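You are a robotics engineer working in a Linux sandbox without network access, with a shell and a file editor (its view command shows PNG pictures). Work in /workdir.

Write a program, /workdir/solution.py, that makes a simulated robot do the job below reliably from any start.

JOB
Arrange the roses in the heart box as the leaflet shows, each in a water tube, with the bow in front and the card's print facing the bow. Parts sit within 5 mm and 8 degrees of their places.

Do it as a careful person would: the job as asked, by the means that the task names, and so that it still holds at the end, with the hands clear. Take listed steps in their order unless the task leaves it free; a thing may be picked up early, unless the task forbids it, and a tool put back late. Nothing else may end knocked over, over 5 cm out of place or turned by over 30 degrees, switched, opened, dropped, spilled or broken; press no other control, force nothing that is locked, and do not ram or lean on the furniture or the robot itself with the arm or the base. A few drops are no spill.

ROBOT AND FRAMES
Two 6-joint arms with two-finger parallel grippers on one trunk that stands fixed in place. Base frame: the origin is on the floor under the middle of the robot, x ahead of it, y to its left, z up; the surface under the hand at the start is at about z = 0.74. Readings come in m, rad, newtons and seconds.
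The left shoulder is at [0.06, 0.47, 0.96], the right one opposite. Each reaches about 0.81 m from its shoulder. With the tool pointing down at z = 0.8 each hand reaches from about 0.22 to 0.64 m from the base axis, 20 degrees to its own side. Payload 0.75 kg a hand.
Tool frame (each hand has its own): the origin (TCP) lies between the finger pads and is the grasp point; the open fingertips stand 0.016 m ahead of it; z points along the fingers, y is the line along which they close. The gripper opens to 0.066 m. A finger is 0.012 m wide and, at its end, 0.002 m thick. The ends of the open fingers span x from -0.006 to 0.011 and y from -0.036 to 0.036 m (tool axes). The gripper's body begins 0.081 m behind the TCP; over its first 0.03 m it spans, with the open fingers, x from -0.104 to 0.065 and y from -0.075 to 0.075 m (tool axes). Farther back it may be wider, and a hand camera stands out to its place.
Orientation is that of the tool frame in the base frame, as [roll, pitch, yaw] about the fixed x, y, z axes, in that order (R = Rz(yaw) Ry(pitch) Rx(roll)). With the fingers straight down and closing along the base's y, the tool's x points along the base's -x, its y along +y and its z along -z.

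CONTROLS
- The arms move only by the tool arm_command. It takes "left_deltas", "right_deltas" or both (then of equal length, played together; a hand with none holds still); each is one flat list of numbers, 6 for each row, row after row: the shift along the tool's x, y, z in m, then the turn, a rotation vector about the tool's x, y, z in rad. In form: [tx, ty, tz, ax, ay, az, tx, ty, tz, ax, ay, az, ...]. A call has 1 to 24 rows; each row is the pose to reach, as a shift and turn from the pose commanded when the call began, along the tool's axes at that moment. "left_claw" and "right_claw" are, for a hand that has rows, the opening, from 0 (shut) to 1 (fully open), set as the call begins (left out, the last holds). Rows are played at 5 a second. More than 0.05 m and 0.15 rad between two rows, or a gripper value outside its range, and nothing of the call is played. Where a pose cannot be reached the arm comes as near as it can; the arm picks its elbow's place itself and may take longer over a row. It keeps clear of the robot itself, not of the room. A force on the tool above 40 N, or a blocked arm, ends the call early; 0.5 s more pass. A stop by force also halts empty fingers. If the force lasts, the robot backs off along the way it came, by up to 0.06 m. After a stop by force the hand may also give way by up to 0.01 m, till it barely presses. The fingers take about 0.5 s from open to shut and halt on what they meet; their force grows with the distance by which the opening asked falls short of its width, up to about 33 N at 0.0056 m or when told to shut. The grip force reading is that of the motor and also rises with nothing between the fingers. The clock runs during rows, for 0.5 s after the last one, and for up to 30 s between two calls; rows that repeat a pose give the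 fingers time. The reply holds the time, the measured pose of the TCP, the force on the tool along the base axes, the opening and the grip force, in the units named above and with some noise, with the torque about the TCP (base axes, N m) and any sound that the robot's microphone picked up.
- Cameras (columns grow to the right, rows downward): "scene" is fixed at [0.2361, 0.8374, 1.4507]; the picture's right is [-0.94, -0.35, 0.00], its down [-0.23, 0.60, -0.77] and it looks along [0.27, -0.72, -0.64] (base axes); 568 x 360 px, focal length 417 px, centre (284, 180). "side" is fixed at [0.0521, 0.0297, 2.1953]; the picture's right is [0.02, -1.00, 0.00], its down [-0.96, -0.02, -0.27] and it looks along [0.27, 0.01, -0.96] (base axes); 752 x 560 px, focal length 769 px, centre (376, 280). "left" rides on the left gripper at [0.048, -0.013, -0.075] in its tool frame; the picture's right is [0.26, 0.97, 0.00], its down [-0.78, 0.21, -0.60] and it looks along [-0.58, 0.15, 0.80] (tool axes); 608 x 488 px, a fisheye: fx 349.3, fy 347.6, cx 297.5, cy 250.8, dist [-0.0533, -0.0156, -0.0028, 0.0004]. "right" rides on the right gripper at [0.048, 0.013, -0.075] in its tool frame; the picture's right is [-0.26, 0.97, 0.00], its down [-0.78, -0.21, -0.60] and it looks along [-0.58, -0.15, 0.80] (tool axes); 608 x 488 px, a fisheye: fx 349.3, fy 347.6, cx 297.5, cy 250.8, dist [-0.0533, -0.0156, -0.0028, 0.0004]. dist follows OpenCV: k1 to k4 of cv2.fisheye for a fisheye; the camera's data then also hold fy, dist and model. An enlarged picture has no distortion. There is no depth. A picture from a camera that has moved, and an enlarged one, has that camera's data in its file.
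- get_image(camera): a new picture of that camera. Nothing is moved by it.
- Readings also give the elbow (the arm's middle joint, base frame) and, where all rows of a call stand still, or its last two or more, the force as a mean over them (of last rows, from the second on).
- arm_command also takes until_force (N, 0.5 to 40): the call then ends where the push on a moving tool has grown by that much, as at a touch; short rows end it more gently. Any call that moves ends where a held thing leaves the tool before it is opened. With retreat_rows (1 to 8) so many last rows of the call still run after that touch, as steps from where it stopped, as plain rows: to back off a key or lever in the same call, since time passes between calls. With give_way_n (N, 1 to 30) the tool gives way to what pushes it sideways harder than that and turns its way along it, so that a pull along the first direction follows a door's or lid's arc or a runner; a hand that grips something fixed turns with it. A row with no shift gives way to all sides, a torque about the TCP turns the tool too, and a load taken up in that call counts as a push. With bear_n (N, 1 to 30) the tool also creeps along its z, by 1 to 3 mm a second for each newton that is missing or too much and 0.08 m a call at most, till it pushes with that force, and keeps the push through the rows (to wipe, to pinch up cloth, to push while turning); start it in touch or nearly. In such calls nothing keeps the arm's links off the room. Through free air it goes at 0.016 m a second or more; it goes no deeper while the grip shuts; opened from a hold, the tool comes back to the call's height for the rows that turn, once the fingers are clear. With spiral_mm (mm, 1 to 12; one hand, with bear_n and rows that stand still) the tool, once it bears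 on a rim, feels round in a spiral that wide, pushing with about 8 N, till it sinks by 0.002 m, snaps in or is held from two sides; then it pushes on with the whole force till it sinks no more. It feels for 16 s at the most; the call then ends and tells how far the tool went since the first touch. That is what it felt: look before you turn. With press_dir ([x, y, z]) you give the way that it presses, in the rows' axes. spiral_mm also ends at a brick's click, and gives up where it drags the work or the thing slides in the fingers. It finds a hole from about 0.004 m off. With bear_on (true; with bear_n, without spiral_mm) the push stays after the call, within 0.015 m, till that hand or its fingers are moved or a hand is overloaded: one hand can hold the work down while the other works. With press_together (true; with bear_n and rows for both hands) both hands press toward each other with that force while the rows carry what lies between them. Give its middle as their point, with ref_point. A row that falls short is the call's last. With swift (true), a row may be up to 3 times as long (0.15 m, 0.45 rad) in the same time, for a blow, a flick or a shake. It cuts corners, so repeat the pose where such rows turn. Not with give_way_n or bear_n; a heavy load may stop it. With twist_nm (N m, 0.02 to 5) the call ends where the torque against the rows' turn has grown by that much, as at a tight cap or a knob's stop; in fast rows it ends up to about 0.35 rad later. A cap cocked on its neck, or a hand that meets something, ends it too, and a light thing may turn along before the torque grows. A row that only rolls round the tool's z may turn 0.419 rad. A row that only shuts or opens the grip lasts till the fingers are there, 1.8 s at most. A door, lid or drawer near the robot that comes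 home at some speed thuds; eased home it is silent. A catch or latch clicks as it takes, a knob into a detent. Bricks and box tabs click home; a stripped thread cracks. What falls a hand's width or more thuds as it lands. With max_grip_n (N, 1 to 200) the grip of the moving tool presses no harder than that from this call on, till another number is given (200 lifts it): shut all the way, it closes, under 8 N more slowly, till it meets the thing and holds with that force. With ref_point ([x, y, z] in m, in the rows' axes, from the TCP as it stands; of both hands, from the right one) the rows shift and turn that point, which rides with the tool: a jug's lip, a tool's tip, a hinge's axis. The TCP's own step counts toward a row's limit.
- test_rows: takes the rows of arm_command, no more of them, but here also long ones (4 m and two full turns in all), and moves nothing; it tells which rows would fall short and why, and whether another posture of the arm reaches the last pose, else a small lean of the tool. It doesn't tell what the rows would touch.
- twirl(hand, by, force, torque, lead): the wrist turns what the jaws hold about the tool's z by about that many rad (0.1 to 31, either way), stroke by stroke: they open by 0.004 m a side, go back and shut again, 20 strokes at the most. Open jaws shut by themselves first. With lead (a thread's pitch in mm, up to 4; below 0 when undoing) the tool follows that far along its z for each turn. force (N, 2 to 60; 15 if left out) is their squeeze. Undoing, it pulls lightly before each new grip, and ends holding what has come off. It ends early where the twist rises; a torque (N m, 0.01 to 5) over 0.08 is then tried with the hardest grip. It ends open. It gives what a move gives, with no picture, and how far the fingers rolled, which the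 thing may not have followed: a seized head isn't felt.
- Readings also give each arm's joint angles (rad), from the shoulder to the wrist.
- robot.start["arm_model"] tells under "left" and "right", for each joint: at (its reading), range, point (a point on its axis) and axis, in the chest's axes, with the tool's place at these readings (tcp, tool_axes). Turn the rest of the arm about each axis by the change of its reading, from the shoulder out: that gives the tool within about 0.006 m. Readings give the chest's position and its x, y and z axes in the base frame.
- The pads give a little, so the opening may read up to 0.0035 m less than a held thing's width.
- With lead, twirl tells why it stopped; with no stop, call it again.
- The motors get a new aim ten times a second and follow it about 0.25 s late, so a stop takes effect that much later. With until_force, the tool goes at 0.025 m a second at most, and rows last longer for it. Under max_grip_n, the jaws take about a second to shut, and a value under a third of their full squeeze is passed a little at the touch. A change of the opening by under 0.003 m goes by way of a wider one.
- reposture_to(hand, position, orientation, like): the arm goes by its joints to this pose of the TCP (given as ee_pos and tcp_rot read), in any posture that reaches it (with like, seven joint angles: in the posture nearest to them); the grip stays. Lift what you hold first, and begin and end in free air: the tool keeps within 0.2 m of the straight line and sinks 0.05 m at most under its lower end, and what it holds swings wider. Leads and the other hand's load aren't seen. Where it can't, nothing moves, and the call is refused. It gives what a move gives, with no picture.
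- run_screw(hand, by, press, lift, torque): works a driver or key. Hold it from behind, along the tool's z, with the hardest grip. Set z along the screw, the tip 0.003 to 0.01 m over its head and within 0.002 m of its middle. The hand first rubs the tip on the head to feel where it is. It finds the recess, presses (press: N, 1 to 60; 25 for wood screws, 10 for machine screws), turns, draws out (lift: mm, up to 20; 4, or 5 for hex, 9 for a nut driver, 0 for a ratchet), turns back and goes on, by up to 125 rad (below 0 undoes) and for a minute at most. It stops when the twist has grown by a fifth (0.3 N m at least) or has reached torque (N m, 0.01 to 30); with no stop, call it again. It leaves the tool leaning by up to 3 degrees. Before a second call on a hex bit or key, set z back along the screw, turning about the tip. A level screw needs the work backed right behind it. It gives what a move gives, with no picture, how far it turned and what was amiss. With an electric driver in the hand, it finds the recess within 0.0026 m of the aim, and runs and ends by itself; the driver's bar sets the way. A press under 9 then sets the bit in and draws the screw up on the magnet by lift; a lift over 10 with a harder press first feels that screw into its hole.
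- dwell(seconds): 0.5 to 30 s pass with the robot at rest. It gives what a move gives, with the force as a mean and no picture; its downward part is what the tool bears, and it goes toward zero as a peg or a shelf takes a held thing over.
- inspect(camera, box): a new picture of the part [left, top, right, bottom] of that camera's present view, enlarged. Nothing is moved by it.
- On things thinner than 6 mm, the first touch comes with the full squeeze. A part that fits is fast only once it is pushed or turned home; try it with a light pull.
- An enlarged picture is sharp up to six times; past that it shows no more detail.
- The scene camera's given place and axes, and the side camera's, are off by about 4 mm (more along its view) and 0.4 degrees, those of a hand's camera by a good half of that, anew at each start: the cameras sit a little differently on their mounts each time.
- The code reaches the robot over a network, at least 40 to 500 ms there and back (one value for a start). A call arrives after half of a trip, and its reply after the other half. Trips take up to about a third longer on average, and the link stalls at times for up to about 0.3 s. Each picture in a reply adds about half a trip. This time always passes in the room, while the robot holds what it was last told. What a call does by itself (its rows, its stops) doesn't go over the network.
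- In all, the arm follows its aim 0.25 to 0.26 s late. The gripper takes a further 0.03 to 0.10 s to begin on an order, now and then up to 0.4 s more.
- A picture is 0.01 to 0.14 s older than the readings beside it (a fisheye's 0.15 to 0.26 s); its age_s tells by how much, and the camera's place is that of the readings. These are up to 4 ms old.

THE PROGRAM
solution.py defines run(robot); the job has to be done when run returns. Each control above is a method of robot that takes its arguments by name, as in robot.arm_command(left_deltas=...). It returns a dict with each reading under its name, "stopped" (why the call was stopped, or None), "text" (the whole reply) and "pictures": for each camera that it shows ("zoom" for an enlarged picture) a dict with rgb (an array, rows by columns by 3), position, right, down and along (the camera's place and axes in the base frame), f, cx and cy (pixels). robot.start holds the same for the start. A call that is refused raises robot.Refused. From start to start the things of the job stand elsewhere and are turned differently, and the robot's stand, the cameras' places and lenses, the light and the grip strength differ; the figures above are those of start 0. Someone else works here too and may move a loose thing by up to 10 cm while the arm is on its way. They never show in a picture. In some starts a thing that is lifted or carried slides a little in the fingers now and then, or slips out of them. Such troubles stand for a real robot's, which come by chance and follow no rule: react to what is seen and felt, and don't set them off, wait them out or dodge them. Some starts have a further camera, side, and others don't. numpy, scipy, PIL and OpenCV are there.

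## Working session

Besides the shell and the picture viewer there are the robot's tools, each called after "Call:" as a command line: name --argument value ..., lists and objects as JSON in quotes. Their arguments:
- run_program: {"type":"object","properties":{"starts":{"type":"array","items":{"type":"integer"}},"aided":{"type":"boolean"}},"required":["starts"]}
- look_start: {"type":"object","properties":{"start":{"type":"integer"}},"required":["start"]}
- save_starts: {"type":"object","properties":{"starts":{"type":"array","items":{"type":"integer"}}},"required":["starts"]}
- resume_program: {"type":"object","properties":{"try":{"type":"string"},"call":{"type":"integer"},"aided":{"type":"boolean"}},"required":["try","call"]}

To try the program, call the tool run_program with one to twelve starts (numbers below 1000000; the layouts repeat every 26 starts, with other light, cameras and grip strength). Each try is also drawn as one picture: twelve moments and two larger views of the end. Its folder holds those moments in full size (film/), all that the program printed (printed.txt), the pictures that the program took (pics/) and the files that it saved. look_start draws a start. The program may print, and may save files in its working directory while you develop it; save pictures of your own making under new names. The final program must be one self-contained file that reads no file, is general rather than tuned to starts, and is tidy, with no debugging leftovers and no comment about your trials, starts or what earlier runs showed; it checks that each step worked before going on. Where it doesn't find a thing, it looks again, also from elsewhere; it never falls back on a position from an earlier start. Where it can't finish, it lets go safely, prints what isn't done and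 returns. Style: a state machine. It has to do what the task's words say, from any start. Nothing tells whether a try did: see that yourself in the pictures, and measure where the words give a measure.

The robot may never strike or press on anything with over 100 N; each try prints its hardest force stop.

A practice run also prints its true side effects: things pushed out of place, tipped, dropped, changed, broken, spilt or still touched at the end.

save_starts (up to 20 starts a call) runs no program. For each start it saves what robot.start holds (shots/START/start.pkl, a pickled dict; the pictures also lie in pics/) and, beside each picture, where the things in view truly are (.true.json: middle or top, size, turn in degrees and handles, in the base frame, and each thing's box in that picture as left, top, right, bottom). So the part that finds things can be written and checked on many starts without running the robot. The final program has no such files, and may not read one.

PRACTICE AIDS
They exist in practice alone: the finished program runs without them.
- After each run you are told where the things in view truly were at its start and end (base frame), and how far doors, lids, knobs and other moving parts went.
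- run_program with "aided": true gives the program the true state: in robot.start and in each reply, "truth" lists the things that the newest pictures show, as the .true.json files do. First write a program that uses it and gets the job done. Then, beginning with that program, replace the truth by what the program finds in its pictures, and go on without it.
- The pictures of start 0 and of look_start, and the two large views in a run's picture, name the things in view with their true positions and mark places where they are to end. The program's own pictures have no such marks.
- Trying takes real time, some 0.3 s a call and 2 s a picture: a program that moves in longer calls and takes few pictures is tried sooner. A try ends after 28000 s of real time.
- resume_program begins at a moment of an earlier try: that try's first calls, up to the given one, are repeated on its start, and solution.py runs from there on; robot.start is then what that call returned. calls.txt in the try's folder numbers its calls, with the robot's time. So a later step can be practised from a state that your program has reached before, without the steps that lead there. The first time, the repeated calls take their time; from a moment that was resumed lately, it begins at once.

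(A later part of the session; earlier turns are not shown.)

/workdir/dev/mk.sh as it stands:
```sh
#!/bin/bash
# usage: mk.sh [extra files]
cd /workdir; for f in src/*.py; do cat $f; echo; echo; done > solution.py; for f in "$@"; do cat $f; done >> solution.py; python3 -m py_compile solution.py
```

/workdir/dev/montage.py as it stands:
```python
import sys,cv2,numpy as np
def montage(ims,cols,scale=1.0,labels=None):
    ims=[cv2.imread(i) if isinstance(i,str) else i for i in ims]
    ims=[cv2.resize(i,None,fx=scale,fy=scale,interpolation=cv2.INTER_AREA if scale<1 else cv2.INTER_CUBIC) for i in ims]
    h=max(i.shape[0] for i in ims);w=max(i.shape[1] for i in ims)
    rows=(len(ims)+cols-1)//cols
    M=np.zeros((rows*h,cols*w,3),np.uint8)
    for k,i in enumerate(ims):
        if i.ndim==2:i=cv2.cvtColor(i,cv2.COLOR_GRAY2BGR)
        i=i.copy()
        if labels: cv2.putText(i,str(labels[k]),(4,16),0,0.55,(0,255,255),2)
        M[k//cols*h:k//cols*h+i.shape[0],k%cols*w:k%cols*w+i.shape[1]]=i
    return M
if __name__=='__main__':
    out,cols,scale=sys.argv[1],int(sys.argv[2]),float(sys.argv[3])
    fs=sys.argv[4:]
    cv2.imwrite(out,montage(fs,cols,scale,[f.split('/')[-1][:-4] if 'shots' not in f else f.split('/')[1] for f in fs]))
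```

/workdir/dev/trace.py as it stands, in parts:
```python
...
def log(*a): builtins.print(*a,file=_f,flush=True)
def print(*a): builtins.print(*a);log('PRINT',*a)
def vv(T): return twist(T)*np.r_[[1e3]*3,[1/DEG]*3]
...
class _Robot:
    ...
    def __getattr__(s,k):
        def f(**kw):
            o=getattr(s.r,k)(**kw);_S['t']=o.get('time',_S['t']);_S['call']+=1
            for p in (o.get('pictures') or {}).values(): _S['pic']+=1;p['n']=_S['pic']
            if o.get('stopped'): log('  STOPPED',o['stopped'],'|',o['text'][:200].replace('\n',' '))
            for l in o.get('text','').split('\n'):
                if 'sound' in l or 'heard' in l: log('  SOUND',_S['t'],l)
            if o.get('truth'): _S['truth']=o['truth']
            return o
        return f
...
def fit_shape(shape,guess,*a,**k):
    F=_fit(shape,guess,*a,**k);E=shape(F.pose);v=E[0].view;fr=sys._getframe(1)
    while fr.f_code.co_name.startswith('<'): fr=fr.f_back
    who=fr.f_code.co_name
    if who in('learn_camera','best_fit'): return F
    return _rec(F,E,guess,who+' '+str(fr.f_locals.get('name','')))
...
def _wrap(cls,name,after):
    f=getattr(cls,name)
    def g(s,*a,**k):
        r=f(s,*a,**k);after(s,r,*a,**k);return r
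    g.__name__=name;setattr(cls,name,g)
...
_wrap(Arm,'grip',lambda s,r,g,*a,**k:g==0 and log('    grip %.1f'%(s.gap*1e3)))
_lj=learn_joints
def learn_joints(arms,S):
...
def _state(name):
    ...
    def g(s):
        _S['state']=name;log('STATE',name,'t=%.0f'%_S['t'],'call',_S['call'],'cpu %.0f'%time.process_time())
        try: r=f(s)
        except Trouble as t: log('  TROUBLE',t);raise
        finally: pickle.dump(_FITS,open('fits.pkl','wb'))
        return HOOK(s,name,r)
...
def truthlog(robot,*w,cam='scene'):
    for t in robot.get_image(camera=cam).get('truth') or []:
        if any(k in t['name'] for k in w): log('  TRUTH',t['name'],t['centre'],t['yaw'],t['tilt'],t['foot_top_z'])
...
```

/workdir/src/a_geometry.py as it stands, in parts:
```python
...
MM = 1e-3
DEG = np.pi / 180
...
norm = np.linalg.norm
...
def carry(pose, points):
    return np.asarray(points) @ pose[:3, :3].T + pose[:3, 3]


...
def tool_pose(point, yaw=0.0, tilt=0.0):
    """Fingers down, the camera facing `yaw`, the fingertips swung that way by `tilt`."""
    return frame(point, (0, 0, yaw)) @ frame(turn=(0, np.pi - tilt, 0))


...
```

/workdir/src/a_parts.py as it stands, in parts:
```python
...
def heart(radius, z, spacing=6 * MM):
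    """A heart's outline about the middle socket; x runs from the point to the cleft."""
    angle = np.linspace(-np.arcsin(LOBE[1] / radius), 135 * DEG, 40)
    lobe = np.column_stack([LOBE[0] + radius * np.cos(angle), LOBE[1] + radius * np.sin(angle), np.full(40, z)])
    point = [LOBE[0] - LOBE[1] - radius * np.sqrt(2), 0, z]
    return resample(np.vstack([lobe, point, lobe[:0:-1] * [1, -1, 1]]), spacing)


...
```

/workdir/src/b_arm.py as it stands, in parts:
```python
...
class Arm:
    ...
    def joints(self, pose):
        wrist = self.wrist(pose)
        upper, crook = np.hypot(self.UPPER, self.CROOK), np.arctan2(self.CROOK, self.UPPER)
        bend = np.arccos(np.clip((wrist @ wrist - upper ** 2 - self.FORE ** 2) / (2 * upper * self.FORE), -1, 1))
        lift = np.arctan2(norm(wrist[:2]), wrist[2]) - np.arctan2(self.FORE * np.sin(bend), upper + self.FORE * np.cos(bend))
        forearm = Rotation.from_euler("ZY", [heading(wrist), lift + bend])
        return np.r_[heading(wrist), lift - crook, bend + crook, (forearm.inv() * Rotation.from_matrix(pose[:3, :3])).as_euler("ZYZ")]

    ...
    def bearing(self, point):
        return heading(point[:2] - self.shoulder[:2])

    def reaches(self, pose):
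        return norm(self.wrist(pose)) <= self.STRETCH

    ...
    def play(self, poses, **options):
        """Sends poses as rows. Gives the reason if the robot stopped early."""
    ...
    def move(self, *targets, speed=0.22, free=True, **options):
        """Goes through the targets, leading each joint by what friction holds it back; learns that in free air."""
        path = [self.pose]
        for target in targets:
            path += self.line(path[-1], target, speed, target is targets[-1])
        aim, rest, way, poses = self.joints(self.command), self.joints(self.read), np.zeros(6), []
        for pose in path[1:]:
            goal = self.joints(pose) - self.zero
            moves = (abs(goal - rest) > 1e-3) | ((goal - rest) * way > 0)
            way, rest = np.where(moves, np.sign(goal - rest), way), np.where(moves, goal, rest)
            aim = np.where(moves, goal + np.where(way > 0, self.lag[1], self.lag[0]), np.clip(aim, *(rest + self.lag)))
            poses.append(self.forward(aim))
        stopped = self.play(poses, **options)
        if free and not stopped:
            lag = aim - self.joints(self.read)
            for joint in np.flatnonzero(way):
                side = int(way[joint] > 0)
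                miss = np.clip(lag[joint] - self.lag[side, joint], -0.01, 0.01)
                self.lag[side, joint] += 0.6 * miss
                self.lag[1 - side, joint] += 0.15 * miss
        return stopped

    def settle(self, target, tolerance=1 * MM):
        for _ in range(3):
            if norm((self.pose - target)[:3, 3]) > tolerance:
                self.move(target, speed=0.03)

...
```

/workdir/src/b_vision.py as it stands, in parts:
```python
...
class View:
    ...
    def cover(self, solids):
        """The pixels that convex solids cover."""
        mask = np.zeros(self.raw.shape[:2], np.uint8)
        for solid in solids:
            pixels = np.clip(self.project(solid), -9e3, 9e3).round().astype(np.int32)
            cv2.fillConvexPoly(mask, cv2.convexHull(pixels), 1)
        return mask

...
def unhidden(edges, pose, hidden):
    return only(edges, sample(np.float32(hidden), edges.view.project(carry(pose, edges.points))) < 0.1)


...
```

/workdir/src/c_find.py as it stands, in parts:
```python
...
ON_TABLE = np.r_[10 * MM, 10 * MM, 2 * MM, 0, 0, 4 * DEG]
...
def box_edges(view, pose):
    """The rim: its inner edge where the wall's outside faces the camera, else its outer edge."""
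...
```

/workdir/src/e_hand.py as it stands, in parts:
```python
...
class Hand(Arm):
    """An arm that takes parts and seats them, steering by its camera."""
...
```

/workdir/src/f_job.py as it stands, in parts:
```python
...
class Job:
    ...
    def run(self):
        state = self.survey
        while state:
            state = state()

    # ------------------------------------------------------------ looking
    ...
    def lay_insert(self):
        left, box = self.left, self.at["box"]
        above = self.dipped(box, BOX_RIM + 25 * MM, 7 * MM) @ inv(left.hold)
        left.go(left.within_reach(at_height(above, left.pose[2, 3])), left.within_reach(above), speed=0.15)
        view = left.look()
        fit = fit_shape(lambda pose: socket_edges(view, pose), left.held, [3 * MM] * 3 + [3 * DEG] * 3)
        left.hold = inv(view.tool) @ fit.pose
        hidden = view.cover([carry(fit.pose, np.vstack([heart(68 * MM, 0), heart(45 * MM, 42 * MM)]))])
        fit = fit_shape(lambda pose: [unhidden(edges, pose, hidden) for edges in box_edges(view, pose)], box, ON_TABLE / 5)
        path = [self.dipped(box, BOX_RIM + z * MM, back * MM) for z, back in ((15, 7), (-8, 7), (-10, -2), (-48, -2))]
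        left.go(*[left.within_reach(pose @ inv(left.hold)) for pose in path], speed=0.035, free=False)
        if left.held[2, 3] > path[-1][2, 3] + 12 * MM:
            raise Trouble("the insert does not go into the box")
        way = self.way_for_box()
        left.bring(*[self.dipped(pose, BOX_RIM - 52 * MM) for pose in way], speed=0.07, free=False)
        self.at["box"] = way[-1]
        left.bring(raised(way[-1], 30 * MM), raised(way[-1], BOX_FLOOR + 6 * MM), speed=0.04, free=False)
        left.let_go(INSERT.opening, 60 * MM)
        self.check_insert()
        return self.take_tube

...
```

View /workdir/out/a.png

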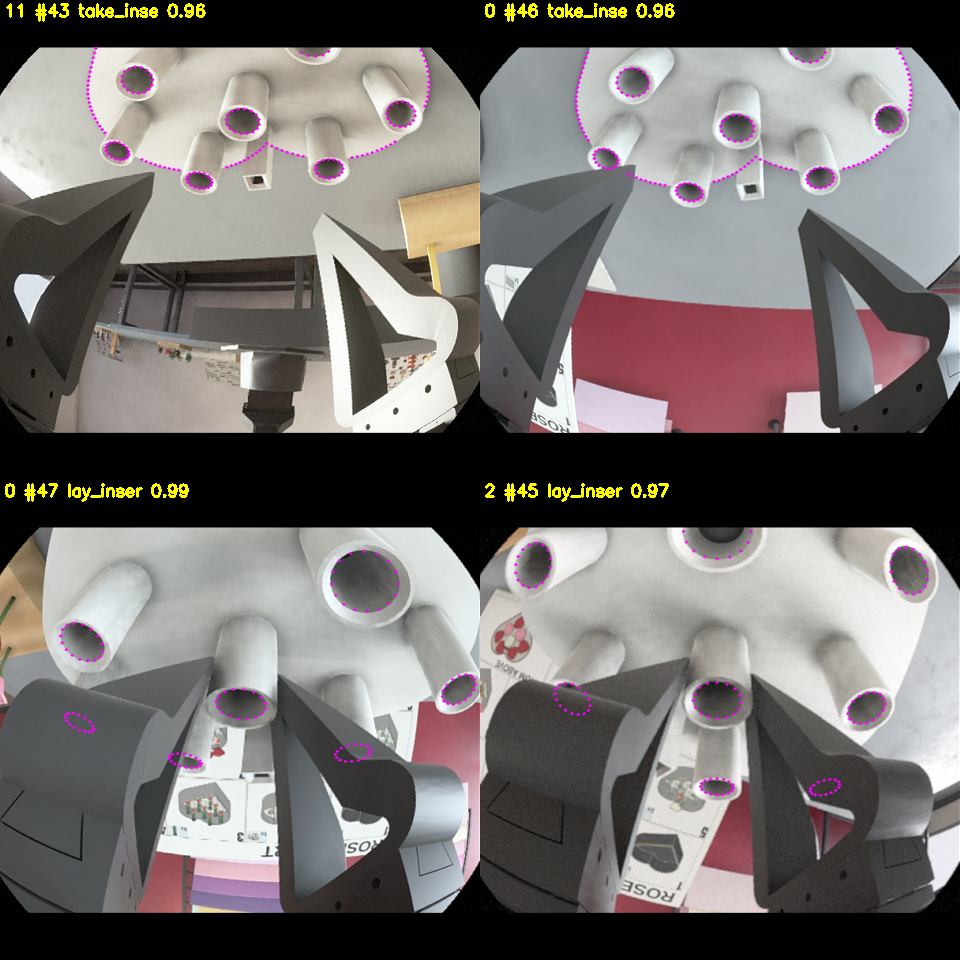

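```bash
cd /workdir; cat > dev/t23.py <<'E'
exec(open('dev/off.py').read())
for s in range(26):
    T={}
    for f in glob.glob(f'shots/{s}/pics/*.true.json'):
        d=json.load(open(f));d=d if isinstance(d,list) else d.get('things',d)
        for t in d: T[(t['name'],tuple(np.round(t['centre'],3)))]=t
    st=pickle.load(open(f'shots/{s}/start.pkl','rb'));a=Hand(types.SimpleNamespace(start=st),'right');l=Hand(types.SimpleNamespace(start=st),'left')
    out=[]
    for (n,c),t in T.items():
        if 'rose' in n and 'short' in n:
            p=np.r_[c[:2],.857];k=next((k for k in range(0,80,1) if a.reaches(tool_pose(p,a.bearing(p),k*DEG)) ),99);out.append((k,n.split()[1][0]))
    tu=np.array([c for (n,c) in T if 'water' in n])
    print(s,a.shoulder,' '.join('%s%d'%(n,k) for k,n in sorted(out)),'| tubes R %.2f-%.2f L %.2f-%.2f'%(*np.sort(norm(tu[:,:2]-a.shoulder[:2],axis=1))[[0,-1]],*np.sort(norm(tu[:,:2]-l.shoulder[:2],axis=1))[[0,-1]]),list(st['pictures']),np.array(st['pictures']['scene']['position']))
E
python3 dev/t23.py; cat dev/e1.py | head -60
```

```text
0 [ 0.06 -0.47  0.96] p0 r0 r0 r0 r0 w0 p1 | tubes R 0.51-0.66 L 0.45-0.58 ['scene', 'right', 'left', 'side'] [0.24 0.84 1.45]
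1 [ 0.06 -0.47  0.96] p0 r0 r0 r0 w0 r10 p20 | tubes R 0.55-0.70 L 0.42-0.53 ['scene', 'right', 'left', 'side'] [ 0.23 -0.59  1.53]
2 [ 0.06 -0.47  0.96] p0 r0 r0 r0 w0 r14 p16 | tubes R 0.55-0.70 L 0.34-0.47 ['scene', 'right', 'left', 'side'] [ 0.08 -0.36  1.67]
3 [ 0.06 -0.47  0.96] p0 r0 r0 r0 w0 r14 p20 | tubes R 0.55-0.70 L 0.41-0.53 ['scene', 'right', 'left', 'side'] [ 0.17 -0.91  1.6 ]
4 [ 0.06 -0.47  0.96] p0 r0 r0 w0 r3 r18 p24 | tubes R 0.58-0.73 L 0.38-0.50 ['scene', 'right', 'left', 'side'] [-0.48 -0.63  2.22]
5 [ 0.06 -0.47  0.96] p0 r0 r0 w0 r4 r20 p25 | tubes R 0.56-0.71 L 0.42-0.54 ['scene', 'right', 'left', 'side'] [ 0.09 -0.88  1.7 ]
6 [ 0.06 -0.47  0.96] p0 r0 r0 r0 w0 r10 p17 | tubes R 0.58-0.73 L 0.34-0.46 ['scene', 'right', 'left', 'side'] [0.1  0.91 1.4 ]
7 [ 0.06 -0.47  0.96] p0 r0 r0 r0 r0 w0 p6 | tubes R 0.50-0.65 L 0.45-0.58 ['scene', 'right', 'left', 'side'] [0.29 0.83 1.46]
8 [ 0.06 -0.47  0.96] w0 r2 r11 p16 r21 r32 p43 | tubes R 0.64-0.79 L 0.36-0.47 ['scene', 'right', 'left', 'side'] [-0.13 -0.53  1.7 ]
9 [ 0.06 -0.47  0.96] p0 p0 r0 r0 r0 r0 w0 | tubes R 0.46-0.61 L 0.40-0.54 ['scene', 'right', 'left', 'side'] [ 0.18 -0.71  1.49]
10 [ 0.06 -0.47  0.96] p0 r0 r0 r0 r0 w0 p5 | tubes R 0.51-0.67 L 0.38-0.51 ['scene', 'right', 'left', 'side'] [ 0.   -0.73  1.74]
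11 [ 0.06 -0.47  0.96] p0 r0 r0 w0 r2 r21 p24 | tubes R 0.52-0.67 L 0.48-0.59 ['scene', 'right', 'left', 'side'] [ 0.15 -0.87  1.66]
12 [ 0.06 -0.47  0.96] r0 w0 r2 r16 r17 p20 p33 | tubes R 0.62-0.77 L 0.42-0.52 ['scene', 'right', 'left', 'side'] [0.39 0.81 1.53]
13 [ 0.06 -0.47  0.96] p0 r0 r0 r0 r0 w0 p5 | tubes R 0.50-0.65 L 0.45-0.58 ['scene', 'right', 'left', 'side'] [ 0.53 -0.65  1.56]
14 [ 0.06 -0.47  0.96] p0 p0 r0 r0 r0 r0 w0 | tubes R 0.49-0.64 L 0.43-0.56 ['scene', 'right', 'left', 'side'] [ 0.58 -0.64  1.53]
15 [ 0.06 -0.47  0.96] p0 p0 r0 r0 r0 r0 w0 | tubes R 0.48-0.63 L 0.44-0.55 ['scene', 'right', 'left', 'side'] [ 0.32 -0.72  1.46]
16 [ 0.06 -0.47  0.96] p0 p0 r0 r0 r0 r0 w0 | tubes R 0.42-0.57 L 0.45-0.58 ['scene', 'right', 'left', 'side'] [ 0.85 -0.66  1.39]
17 [ 0.06 -0.47  0.96] p0 r0 w0 r4 r9 r27 p31 | tubes R 0.57-0.72 L 0.46-0.58 ['scene', 'right', 'left', 'side'] [0.27 1.2  1.71]
18 [ 0.06 -0.47  0.96] p0 r0 r0 r0 w0 r1 p11 | tubes R 0.57-0.72 L 0.35-0.48 ['scene', 'right', 'left', 'side'] [ 0.71 -0.28  1.68]
19 [ 0.06 -0.47  0.96] p0 p0 r0 r0 r0 r0 w0 | tubes R 0.41-0.56 L 0.45-0.59 ['scene', 'right', 'left', 'side'] [1.2  0.35 1.78]
20 [ 0.06 -0.47  0.96] p0 p0 r0 r0 r0 r0 w0 | tubes R 0.44-0.58 L 0.48-0.62 ['scene', 'right', 'left', 'side'] [0.27 0.8  1.4 ]
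21 [ 0.06 -0.47  0.96] p0 r0 r0 r0 w0 r1 p3 | tubes R 0.53-0.68 L 0.39-0.52 ['scene', 'right', 'left', 'side'] [0.88 0.81 1.84]
22 [ 0.06 -0.47  0.96] p0 r0 r0 r0 w0 r4 p16 | tubes R 0.60-0.75 L 0.38-0.50 ['scene', 'right', 'left', 'side'] [ 0.09 -0.38  1.68]
23 [ 0.06 -0.47  0.96] p0 p0 r0 r0 r0 r0 w0 | tubes R 0.48-0.63 L 0.44-0.56 ['scene', 'right', 'left', 'side'] [0.16 0.77 1.5 ]
24 [ 0.06 -0.47  0.96] p0 p0 r0 r0 r0 r0 w0 | tubes R 0.42-0.58 L 0.46-0.60 ['scene', 'right', 'left', 'side'] [-0.5   0.98  2.13]
25 [ 0.06 -0.47  0.96] p0 p0 r0 r0 r0 r0 w0 | tubes R 0.50-0.65 L 0.36-0.50 ['scene', 'right', 'left', 'side'] [1.15 0.31 1.9 ]
CAL={0:([.4,.2,-.3,-.4,.4,-2.5,-1.3,-2.1,1],[-1.7,.1,-.1,4.3,.9,0,-1.5,1.1,-1.5]),2:([.5,.4,-.5,-.8,1.2,-.6,.1,-.6,-1.1],[-.7,-.3,.6,2.7,-1,-1.8,-2.7,.5,.2]),
 8:([1.1,0,0,-2.8,.1,3.2,1.4,1.6,-1.9],[-1.4,.5,-1.3,2.7,3.4,-.5,-3.1,2.8,.8]),10:([-.8,-.3,.8,1.5,-1.7,-2.8,.9,-.1,2.7],[-.1,.3,-.4,.6,.3,.1,-.6,1.2,-3.4])}
def run(robot):
    L=Arm(robot,'left');R=Arm(robot,'right');tr=robot.start['truth']
    s=min(KEY,key=lambda k:norm(np.subtract(KEY[k],tr[0]['centre'])))
    for a,c in zip((L,R),CAL[s]): a.zero=np.array(c[:6])*DEG;a.mount=frame(np.array(c[6:])*MM)@a.mount
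    H=lambda t:flat(*t['centre'][:2],(t['yaw']+90)*DEG)@frame((.0365,0,0))
    def truth(w):
        for t in robot.get_image(camera='scene')['truth']:
            if any(k in t['name'] for k in w): log(t['name'],t['centre'],t['yaw'],t['tilt'],t['foot_top_z'])
    def G(p,yaw,tilt,d=0): return tool_pose(p,yaw,tilt*DEG)@frame((-.003,0,-d))
    tu=np.array([t['centre'] for t in tr if 'water' in t['name']])
    if s in(0,8):
        R.move(at_height(R.pose,1.03),tool_pose((.3,-.35,1.03)));L.move(at_height(L.pose,1.0))
        I,B=H(tr[1]),H(tr[0]);p=I[:3,3]+[0,0,.032];T=G(p,L.bearing(B[:3,3])+heading(I[:3,0])-heading(B[:3,0]),30 if s==0 else 20,.003);hold=inv(T)@I
        L.move(L.within_reach(shifted(T,UP*.16)),shifted(T,UP*.04),T);L.settle(T);log(err(L,T));L.grip(0);log('gap',L.gap)
        log(L.move(L.within_reach(shifted(T,UP*.11)),speed=.1));truth(['insert']);L.look();log(vv(L.pose@hold))
        T=B@inv(hold);U=shifted(T,UP*.1);log(norm(L.wrist(U)));log(L.move(L.within_reach(U)));L.settle(L.within_reach(U));truth(['insert','box']);L.look();log(err(L,U))
        for h in (.07,.03,.003):
            log(L.move(shifted(T,UP*h),speed=.04,free=False),err(L,shifted(T,UP*h)));truth(['insert','box'])
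        L.look();T=shifted(T,(-.02,.2,.004));log(L.move(T,speed=.08,free=False),err(L,T));truth(['insert','box']);L.grip(.045);L.move(shifted(T,UP*.1));L.look();truth(['insert','box'])
    else:
        L.move(at_height(L.pose,1.03),tool_pose((.3,.4,1.03)));R.move(at_height(R.pose,1.0))
        p=tu[3].copy();p[2]=.816;T=G(p,R.bearing(p),15);R.move(at_height(T,.98),shifted(T,UP*.03),T,right_claw=.55);R.settle(T);R.grip(0);log('gap',R.gap)
        q=np.array([tu[3][0]+.01,tu[3][1]-.3,.8095]);U=G(q,R.bearing(q),15);R.move(at_height(T,.92),at_height(U,.92),U);R.settle(U);R.grip(.066);R.move(at_height(U,.95))
        ro=[np.array(t['centre']) for t in tr if 'rose' in t['name']];ro.sort(key=lambda r:norm(r-R.shoulder))
        for k,r in enumerate(ro[:2]):
            r[2]=.748;O=frame(r);T=G(r+[0,0,.109],R.bearing(r),20,.004);hold=inv(T)@O
            R.move(at_height(T,.95),T);R.settle(T);R.look();R.grip(0,6,max_grip_n=12 if s==2 else 200);log('rose gap',R.gap)
            log(R.move(shifted(T,UP*.06),speed=.06),R.move(at_height(T,1.01)));R.look();R.look((R.pose@hold)[:3,3],.04);log(vv(R.pose@hold));truth(['white'] if k==0 else ['red'])
            g=(p,q)[k];O=flat(g[0],g[1],R.bearing(g)-R.bearing(r),(.775,.82)[k]);U=O@inv(hold)
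            R.move(at_height(U,1.01),U);R.settle(U);R.look(O[:3,3],.03)
            if k==0:
                O=at_height(O,.752);R.move(O@inv(hold),speed=.05);c=np.r_[g[:2],.7585]
                O=frame(c,(0,-22*DEG,0))@shifted(at_height(O,.749),-c);R.move(O@inv(hold),speed=.05,free=False);log(err(R,O@inv(hold)));R.grip(.066,4);truth(['white']);R.look()
                R.move(shifted(R.pose,O[:3,2]*.06));R.look();truth(['white']);R.move(at_height(R.pose,1.0))
            else:
                for h in (.81,.79,.77,.75,.74):
                    V=at_height(O,h)@inv(hold);log(R.move(V,speed=.03,free=False),err(R,V),R.gap)
                R.grip(.066);R.move(at_height(R.pose,.97));R.look();truth(['red','white'])
        if s==10:
            K=(tu[3]+tu[4])/2;T=G(np.r_[K[0]-.07,K[1]+.03,.765],0,10);R.move(at_height(T,1.),T,right_claw=0);log(R.move(shifted(T,(.04,0,0)),speed=.03,free=False),err(R,T));R.move(T,at_height(T,1.))
KEY= {0: [0.541, 0.025, 0.783], 2: [0.501, 0.163, 0.783], 8: [0.544, 0.18, 0.783], 10: [0.489, 0.073, 0.783]}
```

```bash
cd /workdir; python3 - <<'E'
import re
p='src/f_job.py';s=open(p).read()
s=s.replace('''        hidden = view.cover([carry(fit.pose, np.vstack([heart(68 * MM, 0), heart(45 * MM, 42 * MM)]))])
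        fit = fit_shape(lambda pose: [unhidden(edges, pose, hidden) for edges in box_edges(view, pose)], box, ON_TABLE / 5)
''','')
s=s.replace('''        while state:
            state = state()
''','''        troubles = 0
        while state and troubles < 5:
            try:
                state = state()
            except Trouble:
                troubles += 1
                if not self.left.part:
                    state = getattr(self, "take_" + state.__name__.split("_")[-1], state)
''')
open(p,'w').write(s)
p='src/b_arm.py';s=open(p).read()
s=s.replace('''        stopped = self.play(poses, **options)
        if free and not stopped:
            lag = aim - self.joints(self.read)
            for joint in np.flatnonzero(way):
                side = int(way[joint] > 0)
                miss = np.clip(lag[joint] - self.lag[side, joint], -0.01, 0.01)
                self.lag[side, joint] += 0.6 * miss
                self.lag[1 - side, joint] += 0.15 * miss
''','''        stopped = self.play(poses, **options)
        if free and not stopped:
            lag = aim - self.joints(self.read)
            for joint in np.flatnonzero(way):
                side = int(way[joint] > 0)
                miss = np.clip(lag[joint] - self.lag[side, joint], -0.01, 0.01)
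                self.lag[side, joint] += 0.7 * miss
                self.lag[1 - side, joint] += 0.3 * miss
''')
s=s.replace("for _ in range(3):\n            if norm((self.pose","for _ in range(5):\n            if norm((self.pose")
open(p,'w').write(s)
p='dev/trace.py';s=open(p).read()
s=s.replace('''            for l in o.get('text','').split('\\n'):
                if 'sound' in l or 'heard' in l: log('  SOUND',_S['t'],l)
''','''            for l in o.get('text','').split('\\n'):
                if k=='arm_command' and l.strip() and not l.startswith(('left_','right_','time','chest')): log('  TEXT',_S['t'],l[:200])
''')
s=s.replace("if o.get('stopped'): log('  STOPPED',o['stopped'],'|',o['text'][:200].replace('\\n',' '))","if o.get('stopped'): log('  STOPPED call',_S['call'],o['stopped'][:120])")
s=s.replace("_lj=learn_joints","""_J=[]
_wrap(Arm,'play',lambda s,r,P,**k:_J.append((s.name,_S['t'],np.array([s.joints(p) for p in P[-3:]]),s.joints(s.read),getattr(getattr(s,'part',0),'name',None),sys._getframe(2).f_locals.get('free'),r)))
_lj=learn_joints""")
s=s.replace("finally: pickle.dump(_FITS,open('fits.pkl','wb'))","finally: pickle.dump(_FITS,open('fits.pkl','wb'));pickle.dump(_J,open('joints.pkl','wb'))")
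s=s.replace("if who in('learn_camera','best_fit'): return F","if who in('learn_camera','best_fit') or (who=='recognise' and F.support<.6): return F")
open(p,'w').write(s)
E
cat > dev/h1.py <<'E'
def HOOK(job,name,r):
    if name in('lay_insert',): truthlog(job.left.robot,'box','insert',cam='left');log(vv(job.at['box']))
    return r
E
dev/mk.sh dev/trace.py dev/h1.py
```

```text
(no output)
```

Call:
run_program --starts '[0,2,8,11,12,19]' --aided true

```text
start 0: the program ran to its end; ended at 182 s after 122 calls; force stops 0; side effects: heart tube is still touched; heart tube does not stay where it was left; picture: runs/011_start0/film.png
truly, at the start (base frame, m): heart box middle [0.541, 0.025, 0.783], turned -86.0 degrees; tube insert middle [0.587, 0.368, 0.765], turned -77.0 degrees; capped water tube middle [0.328, 0.103, 0.785], turned -86.0 degrees; short red rose middle [0.54, -0.278, 0.81], turned -101.0 degrees; capped water tube middle [0.331, 0.055, 0.785], turned -86.0 degrees; short pink rose middle [0.476, -0.186, 0.81], turned -54.0 degrees; capped water tube middle [0.334, 0.008, 0.785], turned -86.0 degrees; short pink rose middle [0.618, -0.294, 0.81], turned -7.0 degrees; capped water tube middle [0.337, -0.04, 0.785], turned -86.0 degrees; short white rose middle [0.447, -0.342, 0.81], turned 40.0 degrees; capped water tube middle [0.376, 0.107, 0.785], turned -86.0 degrees; short red rose middle [0.526, -0.357, 0.81], turned 87.0 degrees; capped water tube middle [0.379, 0.059, 0.785], turned -86.0 degrees; short red rose middle [0.463, -0.263, 0.81], turned 134.0 degrees; capped water tube middle [0.382, 0.011, 0.785], turned -86.0 degrees; short red rose middle [0.604, -0.373, 0.81], turned -179.0 degrees
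truly, at the end (base frame, m): heart box middle [0.526, 0.346, 0.783], turned -90.0 degrees; tube insert middle [0.528, 0.346, 0.769], turned -90.0 degrees; capped water tube middle [0.604, 0.307, 0.784], turned -53.0 degrees; short red rose middle [0.54, -0.278, 0.81], turned -101.0 degrees; capped water tube middle [0.607, 0.385, 0.848], turned -41.0 degrees; short pink rose middle [0.476, -0.186, 0.81], turned -54.0 degrees; capped water tube middle [0.334, 0.008, 0.785], turned -86.0 degrees; short pink rose middle [0.618, -0.294, 0.81], turned -7.0 degrees; capped water tube middle [0.337, -0.04, 0.785], turned -86.0 degrees; short white rose middle [0.447, -0.342, 0.81], turned 40.0 degrees; capped water tube middle [0.376, 0.107, 0.785], turned -86.0 degrees; short red rose middle [0.526, -0.357, 0.81], turned 87.0 degrees; capped water tube middle [0.379, 0.059, 0.785], turned -86.0 degrees; short red rose middle [0.463, -0.263, 0.81], turned 134.0 degrees; capped water tube middle [0.382, 0.011, 0.785], turned -86.0 degrees; short red rose middle [0.604, -0.373, 0.81], turned -179.0 degrees

start 2: the program ran to its end; ended at 148 s after 97 calls; force stops 0; side effects: heart tube is still touched; picture: runs/011_start2/film.png
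truly, at the start (base frame, m): heart box middle [0.501, 0.163, 0.783], turned -106.0 degrees; tube insert middle [0.513, 0.523, 0.765], turned -177.0 degrees; capped water tube middle [0.255, 0.189, 0.785], turned -88.0 degrees; short red rose middle [0.51, -0.138, 0.81], turned -64.0 degrees; capped water tube middle [0.257, 0.141, 0.785], turned -88.0 degrees; short pink rose middle [0.403, -0.104, 0.81], turned -17.0 degrees; capped water tube middle [0.258, 0.093, 0.785], turned -88.0 degrees; short pink rose middle [0.582, -0.104, 0.81], turned 30.0 degrees; capped water tube middle [0.259, 0.045, 0.785], turned -88.0 degrees; short white rose middle [0.475, -0.245, 0.81], turned 77.0 degrees; capped water tube middle [0.303, 0.19, 0.785], turned -88.0 degrees; short red rose middle [0.547, -0.209, 0.81], turned 124.0 degrees; capped water tube middle [0.305, 0.142, 0.785], turned -88.0 degrees; short red rose middle [0.439, -0.173, 0.81], turned 172.0 degrees; capped water tube middle [0.306, 0.094, 0.785], turned -88.0 degrees; short red rose middle [0.618, -0.175, 0.81], turned -142.0 degrees
truly, at the end (base frame, m): heart box middle [0.473, 0.211, 0.783], turned -91.0 degrees; tube insert middle [0.471, 0.212, 0.769], turned -91.0 degrees; capped water tube middle [0.549, 0.17, 0.809], turned -72.0 degrees; short red rose middle [0.51, -0.138, 0.81], turned -64.0 degrees; capped water tube middle [0.547, 0.247, 0.85], turned -54.0 degrees; short pink rose middle [0.403, -0.104, 0.81], turned -17.0 degrees; capped water tube middle [0.258, 0.093, 0.785], turned -88.0 degrees; short pink rose middle [0.582, -0.104, 0.81], turned 30.0 degrees; capped water tube middle [0.259, 0.045, 0.785], turned -88.0 degrees; short white rose middle [0.475, -0.245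, 0.81], turned 77.0 degrees; capped water tube middle [0.303, 0.19, 0.785], turned -88.0 degrees; short red rose middle [0.547, -0.209, 0.81], turned 124.0 degrees; capped water tube middle [0.305, 0.142, 0.785], turned -88.0 degrees; short red rose middle [0.439, -0.173, 0.81], turned 172.0 degrees; capped water tube middle [0.306, 0.094, 0.785], turned -88.0 degrees; short red rose middle [0.618, -0.175, 0.81], turned -142.0 degrees

start 8: the program ran to its end; ended at 66 s after 51 calls; force stops 0; side effects: none; picture: runs/011_start8/film.png
truly, at the start (base frame, m): heart box middle [0.544, 0.18, 0.783], turned -90.0 degrees; tube insert middle [0.57, 0.441, 0.765], turned -80.0 degrees; capped water tube middle [0.338, 0.248, 0.785], turned -86.0 degrees; short red rose middle [0.577, -0.068, 0.81], turned -83.0 degrees; capped water tube middle [0.341, 0.2, 0.785], turned -86.0 degrees; short pink rose middle [0.487, 0.0, 0.81], turned -36.0 degrees; capped water tube middle [0.345, 0.152, 0.785], turned -86.0 degrees; short pink rose middle [0.656, -0.059, 0.81], turned 11.0 degrees; capped water tube middle [0.348, 0.104, 0.785], turned -86.0 degrees; short white rose middle [0.508, -0.157, 0.81], turned 58.0 degrees; capped water tube middle [0.386, 0.251, 0.785], turned -86.0 degrees; short red rose middle [0.588, -0.147, 0.81], turned 105.0 degrees; capped water tube middle [0.389, 0.204, 0.785], turned -86.0 degrees; short red rose middle [0.498, -0.078, 0.81], turned 152.0 degrees; capped water tube middle [0.393, 0.156, 0.785], turned -86.0 degrees; short red rose middle [0.667, -0.138, 0.81], turned -161.0 degrees
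truly, at the end (base frame, m): heart box middle [0.544, 0.18, 0.783], turned -90.0 degrees; tube insert middle [0.57, 0.441, 0.765], turned -80.0 degrees; capped water tube middle [0.338, 0.248, 0.785], turned -86.0 degrees; short red rose middle [0.577, -0.068, 0.81], turned -83.0 degrees; capped water tube middle [0.341, 0.2, 0.785], turned -86.0 degrees; short pink rose middle [0.487, 0.0, 0.81], turned -36.0 degrees; capped water tube middle [0.345, 0.152, 0.785], turned -86.0 degrees; short pink rose middle [0.656, -0.059, 0.81], turned 11.0 degrees; capped water tube middle [0.348, 0.104, 0.785], turned -86.0 degrees; short white rose middle [0.508, -0.157, 0.81], turned 58.0 degrees; capped water tube middle [0.386, 0.251, 0.785], turned -86.0 degrees; short red rose middle [0.588, -0.147, 0.81], turned 105.0 degrees; capped water tube middle [0.389, 0.204, 0.785], turned -86.0 degrees; short red rose middle [0.498, -0.078, 0.81], turned 152.0 degrees; capped water tube middle [0.393, 0.156, 0.785], turned -86.0 degrees; short red rose middle [0.667, -0.138, 0.81], turned -161.0 degrees

start 11: the program ran to its end; ended at 138 s after 90 calls; force stops 0; side effects: none; picture: runs/011_start11/film.png
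truly, at the start (base frame, m): heart box middle [0.608, 0.071, 0.783], turned -89.0 degrees; tube insert middle [0.576, 0.368, 0.765], turned 85.0 degrees; capped water tube middle [0.361, 0.1, 0.785], turned -91.0 degrees; short red rose middle [0.6, -0.239, 0.81], turned -81.0 degrees; capped water tube middle [0.36, 0.052, 0.785], turned -91.0 degrees; short pink rose middle [0.508, -0.174, 0.81], turned -34.0 degrees; capped water tube middle [0.359, 0.004, 0.785], turned -91.0 degrees; short pink rose middle [0.678, -0.227, 0.81], turned 13.0 degrees; capped water tube middle [0.358, -0.044, 0.785], turned -91.0 degrees; short white rose middle [0.534, -0.33, 0.81], turned 60.0 degrees; capped water tube middle [0.409, 0.099, 0.785], turned -91.0 degrees; short red rose middle [0.613, -0.318, 0.81], turned 107.0 degrees; capped water tube middle [0.408, 0.051, 0.785], turned -91.0 degrees; short red rose middle [0.522, -0.251, 0.81], turned 154.0 degrees; capped water tube middle [0.407, 0.003, 0.785], turned -91.0 degrees; short red rose middle [0.692, -0.306, 0.81], turned -159.0 degrees
truly, at the end (base frame, m): heart box middle [0.608, 0.071, 0.783], turned -89.0 degrees; tube insert middle [0.576, 0.368, 0.765], turned 85.0 degrees; capped water tube middle [0.361, 0.1, 0.785], turned -91.0 degrees; short red rose middle [0.6, -0.239, 0.81], turned -81.0 degrees; capped water tube middle [0.36, 0.052, 0.785], turned -91.0 degrees; short pink rose middle [0.508, -0.174, 0.81], turned -34.0 degrees; capped water tube middle [0.359, 0.004, 0.785], turned -91.0 degrees; short pink rose middle [0.678, -0.227, 0.81], turned 13.0 degrees; capped water tube middle [0.358, -0.044, 0.785], turned -91.0 degrees; short white rose middle [0.534, -0.33, 0.81],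 turned 60.0 degrees; capped water tube middle [0.409, 0.099, 0.785], turned -91.0 degrees; short red rose middle [0.613, -0.318, 0.81], turned 107.0 degrees; capped water tube middle [0.408, 0.051, 0.785], turned -91.0 degrees; short red rose middle [0.522, -0.251, 0.81], turned 154.0 degrees; capped water tube middle [0.407, 0.003, 0.785], turned -91.0 degrees; short red rose middle [0.692, -0.306, 0.81], turned -159.0 degrees

start 12: the program ran to its end; ended at 198 s after 141 calls; force stops 0; side effects: heart tube is still touched; heart tube does not stay where it was left; picture: runs/011_start12/film.png
truly, at the start (base frame, m): heart box middle [0.617, 0.131, 0.783], turned -97.0 degrees; tube insert middle [0.642, 0.408, 0.765], turned -87.0 degrees; capped water tube middle [0.384, 0.202, 0.785], turned -90.0 degrees; short red rose middle [0.611, -0.149, 0.81], turned -108.0 degrees; capped water tube middle [0.384, 0.154, 0.785], turned -90.0 degrees; short pink rose middle [0.558, -0.05, 0.81], turned -61.0 degrees; capped water tube middle [0.384, 0.106, 0.785], turned -90.0 degrees; short pink rose middle [0.686, -0.174, 0.81], turned -14.0 degrees; capped water tube middle [0.384, 0.058, 0.785], turned -90.0 degrees; short white rose middle [0.511, -0.201, 0.81], turned 33.0 degrees; capped water tube middle [0.432, 0.202, 0.785], turned -90.0 degrees; short red rose middle [0.587, -0.226, 0.81], turned 80.0 degrees; capped water tube middle [0.432, 0.154, 0.785], turned -90.0 degrees; short red rose middle [0.536, -0.125, 0.81], turned 127.0 degrees; capped water tube middle [0.432, 0.106, 0.785], turned -90.0 degrees; short red rose middle [0.662, -0.251, 0.81], turned 174.0 degrees
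truly, at the end (base frame, m): heart box middle [0.54, 0.549, 0.783], turned -91.0 degrees; tube insert middle [0.541, 0.547, 0.769], turned -91.0 degrees; capped water tube middle [0.616, 0.506, 0.849], turned -44.0 degrees; short red rose middle [0.611, -0.149, 0.81], turned -108.0 degrees; capped water tube middle [0.384, 0.154, 0.785], turned -90.0 degrees; short pink rose middle [0.558, -0.05, 0.81], turned -61.0 degrees; capped water tube middle [0.384, 0.106, 0.785], turned -90.0 degrees; short pink rose middle [0.686, -0.174, 0.81], turned -14.0 degrees; capped water tube middle [0.384, 0.058, 0.785], turned -90.0 degrees; short white rose middle [0.511, -0.201, 0.81], turned 33.0 degrees; capped water tube middle [0.432, 0.202, 0.785], turned -90.0 degrees; short red rose middle [0.587, -0.226, 0.81], turned 80.0 degrees; capped water tube middle [0.432, 0.154, 0.785], turned -90.0 degrees; short red rose middle [0.536, -0.125, 0.81], turned 127.0 degrees; capped water tube middle [0.432, 0.106, 0.785], turned -90.0 degrees; short red rose middle [0.662, -0.251, 0.81], turned 174.0 degrees

start 19: the program ran to its end; ended at 168 s after 113 calls; force stops 0; side effects: heart tube is still touched; picture: runs/011_start19/film.png
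truly, at the start (base frame, m): heart box middle [0.489, -0.011, 0.783], turned -90.0 degrees; tube insert middle [0.444, 0.264, 0.765], turned -67.0 degrees; capped water tube middle [0.213, 0.051, 0.785], turned -83.0 degrees; short red rose middle [0.455, -0.291, 0.81], turned -110.0 degrees; capped water tube middle [0.219, 0.003, 0.785], turned -83.0 degrees; short pink rose middle [0.407, -0.19, 0.81], turned -63.0 degrees; capped water tube middle [0.224, -0.045, 0.785], turned -83.0 degrees; short pink rose middle [0.53, -0.319, 0.81], turned -16.0 degrees; capped water tube middle [0.23, -0.092, 0.785], turned -83.0 degrees; short white rose middle [0.354, -0.339, 0.81], turned 31.0 degrees; capped water tube middle [0.261, 0.056, 0.785], turned -83.0 degrees; short red rose middle [0.429, -0.366, 0.81], turned 78.0 degrees; capped water tube middle [0.267, 0.008, 0.785], turned -83.0 degrees; short red rose middle [0.381, -0.264, 0.81], turned 125.0 degrees; capped water tube middle [0.272, -0.039, 0.785], turned -83.0 degrees; short red rose middle [0.503, -0.395, 0.81], turned 172.0 degrees
truly, at the end (base frame, m): heart box middle [0.403, 0.129, 0.783], turned -89.0 degrees; tube insert middle [0.404, 0.13, 0.769], turned -89.0 degrees; capped water tube middle [0.481, 0.093, 0.784], turned -44.0 degrees; short red rose middle [0.455, -0.291, 0.81], turned -110.0 degrees; capped water tube middle [0.472, 0.164, 0.844], turned -48.0 degrees; short pink rose middle [0.407, -0.19, 0.81], turned -63.0 degrees; capped water tube middle [0.224, -0.045, 0.785], turned -83.0 degrees; short pink rose middle [0.53, -0.319, 0.81], turned -16.0 degrees; capped water tube middle [0.23, -0.092, 0.785], turned -83.0 degrees; short white rose middle [0.354, -0.339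, 0.81], turned 31.0 degrees; capped water tube middle [0.261, 0.056, 0.785], turned -83.0 degrees; short red rose middle [0.429, -0.366, 0.81], turned 78.0 degrees; capped water tube middle [0.267, 0.008, 0.785], turned -83.0 degrees; short red rose middle [0.381, -0.264, 0.81], turned 125.0 degrees; capped water tube middle [0.272, -0.039, 0.785], turned -83.0 degrees; short red rose middle [0.503, -0.395, 0.81], turned 172.0 degrees
```

```bash
cd /workdir; cat > dev/lg.sh <<'E'
#!/bin/bash
# lg.sh RUN START [from-pattern] [n]
f=/workdir/runs/$1_start$2/log.txt
if [ -n "$3" ]; then awk -v p="$3" 'f||$0~p{f=1;print}' $f; else cat $f; fi | grep -v "^ *[~^]" | sed -E 's/ +/ /g; s/\[ /[/g; s/ \]/]/g; s/\. / /g; s/\.\]/]/; s/ -?0 -?0 -?0\]/]/' | cut -c1-170 | head -${4:-60}
E
chmod +x dev/lg.sh; dev/lg.sh 011 0 "STATE lay_insert" 60;  echo; dev/lg.sh 011 8 "zero" 24; echo; dev/lg.sh 011 11 "STATE take_insert" 100 | grep -v "recog\|travel"
```

```text
STATE lay_insert t=83 call 56 cpu 10
 TEXT 86.8 left joints allow a turn about the tool's z of: [3.316, -2.618]
 move left lay_insert [1.4 -1.2 5.1 0.1 -0.6 0.4] gap 23.0
 fit#34 lay_insert sup 0.97 n 70 [0.4 0.6 0.7 0.2 -0.5 0.5]
 TEXT 91.0 left joints allow a turn about the tool's z of: [3.491, -2.618]
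 move left lay_insert [4.8 0.3 7.8 -0.4 -0.7 0.2] gap 23.0
 TEXT 97.2 left joints allow a turn about the tool's z of: [2.443, -3.665]
 TEXT 98.3 left joints allow a turn about the tool's z of: [2.269, -3.84]
 move left bring [1.3 -1.6 2.5 -0.5 -0.6 0.1] gap 23.0
 TEXT 100.4 left joints allow a turn about the tool's z of: [2.443, -3.665]
 move left bring [-0.8 -0.9 3.1 -0.4 -0.4 0.2] gap 23.0
 TEXT 102.2 left joints allow a turn about the tool's z of: [2.443, -3.665]
 TEXT 103.9 left joints allow a turn about the tool's z of: [2.443, -3.491]
 TEXT 106.4 left joints allow a turn about the tool's z of: [2.967, -2.967]
 move left travel [2.2 6.2 0.8 -0.1 -0.6 0.4] gap 65.9
 fit#35 recognise box sup 1.00 n 83 [0.2 1.6 -0.1 0 0 -0.3]
 TEXT 108.8 left joints allow a turn about the tool's z of: [2.967, -2.967]
 move left travel [3.1 0.6 5.6 -0.1 -1.1 0.6] gap 65.9
 fit#36 check_insert sup 0.99 n 114 [1.3 1.1 -0.4 0.1 0.1 0.4]
 TRUTH heart box [0.525, 0.346, 0.783] -90.0 0 [0.74, 0.826]
 TRUTH tube insert [0.526, 0.345, 0.769] -90.0 0 [0.744, 0.794]
[560.7 346.5 740 0 0 0.2]
STATE take_tube t=109 call 69 cpu 11
 TEXT 112.8 left joints allow a turn about the tool's z of: [2.967, -2.967]
 move left travel [2.8 -0.7 6.2 -0.4 -0.8 -0.1] gap 40.0
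 fit#37 examine sup 0.97 n 73 [-1.3 -1 1.5 1 -0.3 -0]
 TEXT 114.9 left joints allow a turn about the tool's z of: [2.967, -2.967]
 settle [0.1 -0.9 -0.2 -0.1 -0.3 -0.3]
 TEXT 117.2 left joints allow a turn about the tool's z of: [2.967, -2.967]
 grip 19.0
 TEXT 118.8 left joints allow a turn about the tool's z of: [2.967, -2.967]
 move left take [-0.8 1.2 -0.2 0.5 -0 -0.3] gap 18.9
STATE set_tube t=119 call 74 cpu 11
 TEXT 122.7 left joints allow a turn about the tool's z of: [2.967, -2.967]
 fit#38 sight sup 0.47 n 64 [-4 -0.7 -0.5 0.8 -4.9 0]
 fit#39 sight sup 0.88 n 32 [-0.1 0.4 0]
 TEXT 124.4 left joints allow a turn about the tool's z of: [2.967, -2.967]
 TEXT 125.3 left joints allow a turn about the tool's z of: [2.967, -2.967]
 TEXT 126.3 left joints allow a turn about the tool's z of: [2.967, -2.967]
 TEXT 127.2 left joints allow a turn about the tool's z of: [2.967, -2.967]
 TEXT 128.1 left joints allow a turn about the tool's z of: [2.967, -2.967]
 settle [0 0.3 0.4 -0.1 0.1 0.2]
 TEXT 129.4 left joints allow a turn about the tool's z of: [2.967, -2.967]
 move left bring [1.2 -0.6 1.7 0.1 -0.2 -0.1] gap 18.9
 TEXT 131.2 left joints allow a turn about the tool's z of: [2.967, -3.142]
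 move left bring [3.2 -0.7 4.1 -0.2 -0.8 0.1] gap 15.8
 TEXT 132.9 left joints allow a turn about the tool's z of: [2.967, -3.142]
 TEXT 134.4 left joints allow a turn about the tool's z of: [2.967, -2.967]
 move left let_go [-0.6 1.1 -4.4 0.1 0.7 0] gap 26.5
 fit#40 examine sup 0.93 n 54 [-1.2 0.7 5 0.2 0.1 0]
STATE take_tube t=134 call 86 cpu 11
 TEXT 138.3 left joints allow a turn about the tool's z of: [2.967, -2.967]
 move left travel [0.4 -3.1 6.5 -0.3 -1.2 -0.4] gap 40.5
 fit#41 examine sup 0.97 n 73 [-1.5 -0.8 1.7 0.9 -0.3 0]
 TEXT 140.4 left joints allow a turn about the tool's z of: [2.967, -2.967]
 TEXT 141.4 left joints allow a turn about the tool's z of: [2.967, -2.967]
 TEXT 142.3 left joints allow a turn about the tool's z of: [2.967, -2.967]
 TEXT 143.2 left joints allow a turn about the tool's z of: [2.967, -2.967]
 TEXT 144.1 left joints allow a turn about the tool's z of: [2.967, -2.967]
 TEXT 145.1 left joints allow a turn about the tool's z of: [2.967, -2.967]


STATE take_insert t=50 call 40 cpu 8
 TEXT 53.7 left joints allow a turn about the tool's z of: [2.967, -2.967]
 TEXT 55.8 left joints allow a turn about the tool's z of: [2.967, -2.967]
 TEXT 58.0 left joints allow a turn about the tool's z of: [2.967, -2.967]
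 TEXT 63.8 left joints allow a turn about the tool's z of: [5.76, -0.175]
 TEXT 64.6 left joints allow a turn about the tool's z of: [5.76, -0.175]
 fit#30 take_insert sup 0.32 n 166 [3.6 -2.3 -2.5 0 0 -1.8]
 TROUBLE the insert is not where it was
STATE take_insert t=65 call 49 cpu 9
 TEXT 70.2 left joints allow a turn about the tool's z of: [3.316, -2.618]
 TEXT 71.5 left joints allow a turn about the tool's z of: [2.967, -2.967]
 TEXT 73.8 left joints allow a turn about the tool's z of: [2.967, -2.967]
 TEXT 76.0 left joints allow a turn about the tool's z of: [2.967, -2.967]
 TEXT 81.9 left joints allow a turn about the tool's z of: [5.76, -0.175]
 TEXT 82.8 left joints allow a turn about the tool's z of: [5.76, -0.175]
 fit#34 take_insert sup 0.40 n 170 [5.7 -0.8 -2.2 0 0 -4]
 TROUBLE the insert is not where it was
STATE take_insert t=83 call 59 cpu 10
 TEXT 88.4 left joints allow a turn about the tool's z of: [3.316, -2.618]
 TEXT 89.8 left joints allow a turn about the tool's z of: [2.967, -2.967]
 TEXT 91.8 left joints allow a turn about the tool's z of: [2.967, -2.967]
 TEXT 94.0 left joints allow a turn about the tool's z of: [2.967, -2.967]
 TEXT 100.1 left joints allow a turn about the tool's z of: [5.76, -0.175]
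 TEXT 101.0 left joints allow a turn about the tool's z of: [5.76, -0.175]
 fit#39 take_insert sup 0.33 n 169 [4.6 -2.6 -3 0 0 -2.3]
 TROUBLE the insert is not where it was
STATE take_insert t=101 call 69 cpu 11
 TEXT 106.6 left joints allow a turn about the tool's z of: [3.316, -2.618]
 TEXT 108.0 left joints allow a turn about the tool's z of: [2.967, -2.967]
 TEXT 110.0 left joints allow a turn about the tool's z of: [2.967, -2.967]
 TEXT 112.2 left joints allow a turn about the tool's z of: [2.967, -2.967]
 TEXT 118.1 left joints allow a turn about the tool's z of: [5.76, -0.175]
 TEXT 119.0 left joints allow a turn about the tool's z of: [5.76, -0.175]
 fit#43 take_insert sup 0.33 n 172 [5.5 -1.4 -3.2 0 0 -2.5]
 TROUBLE the insert is not where it was
STATE take_insert t=119 call 79 cpu 12
 TEXT 124.6 left joints allow a turn about the tool's z of: [3.316, -2.618]
 TEXT 126.0 left joints allow a turn about the tool's z of: [2.967, -2.967]
 TEXT 128.0 left joints allow a turn about the tool's z of: [2.967, -2.967]
 TEXT 130.2 left joints allow a turn about the tool's z of: [2.967, -2.967]
 TEXT 132.3 left joints allow a turn about the tool's z of: [3.491, -2.443]
 TEXT 137.9 left joints allow a turn about the tool's z of: [5.76, -0.175]
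 fit#47 take_insert sup 0.31 n 172 [5 -2.2 -2.4 0 0 -2.7]
 TROUBLE the insert is not where it was
END t=138
```

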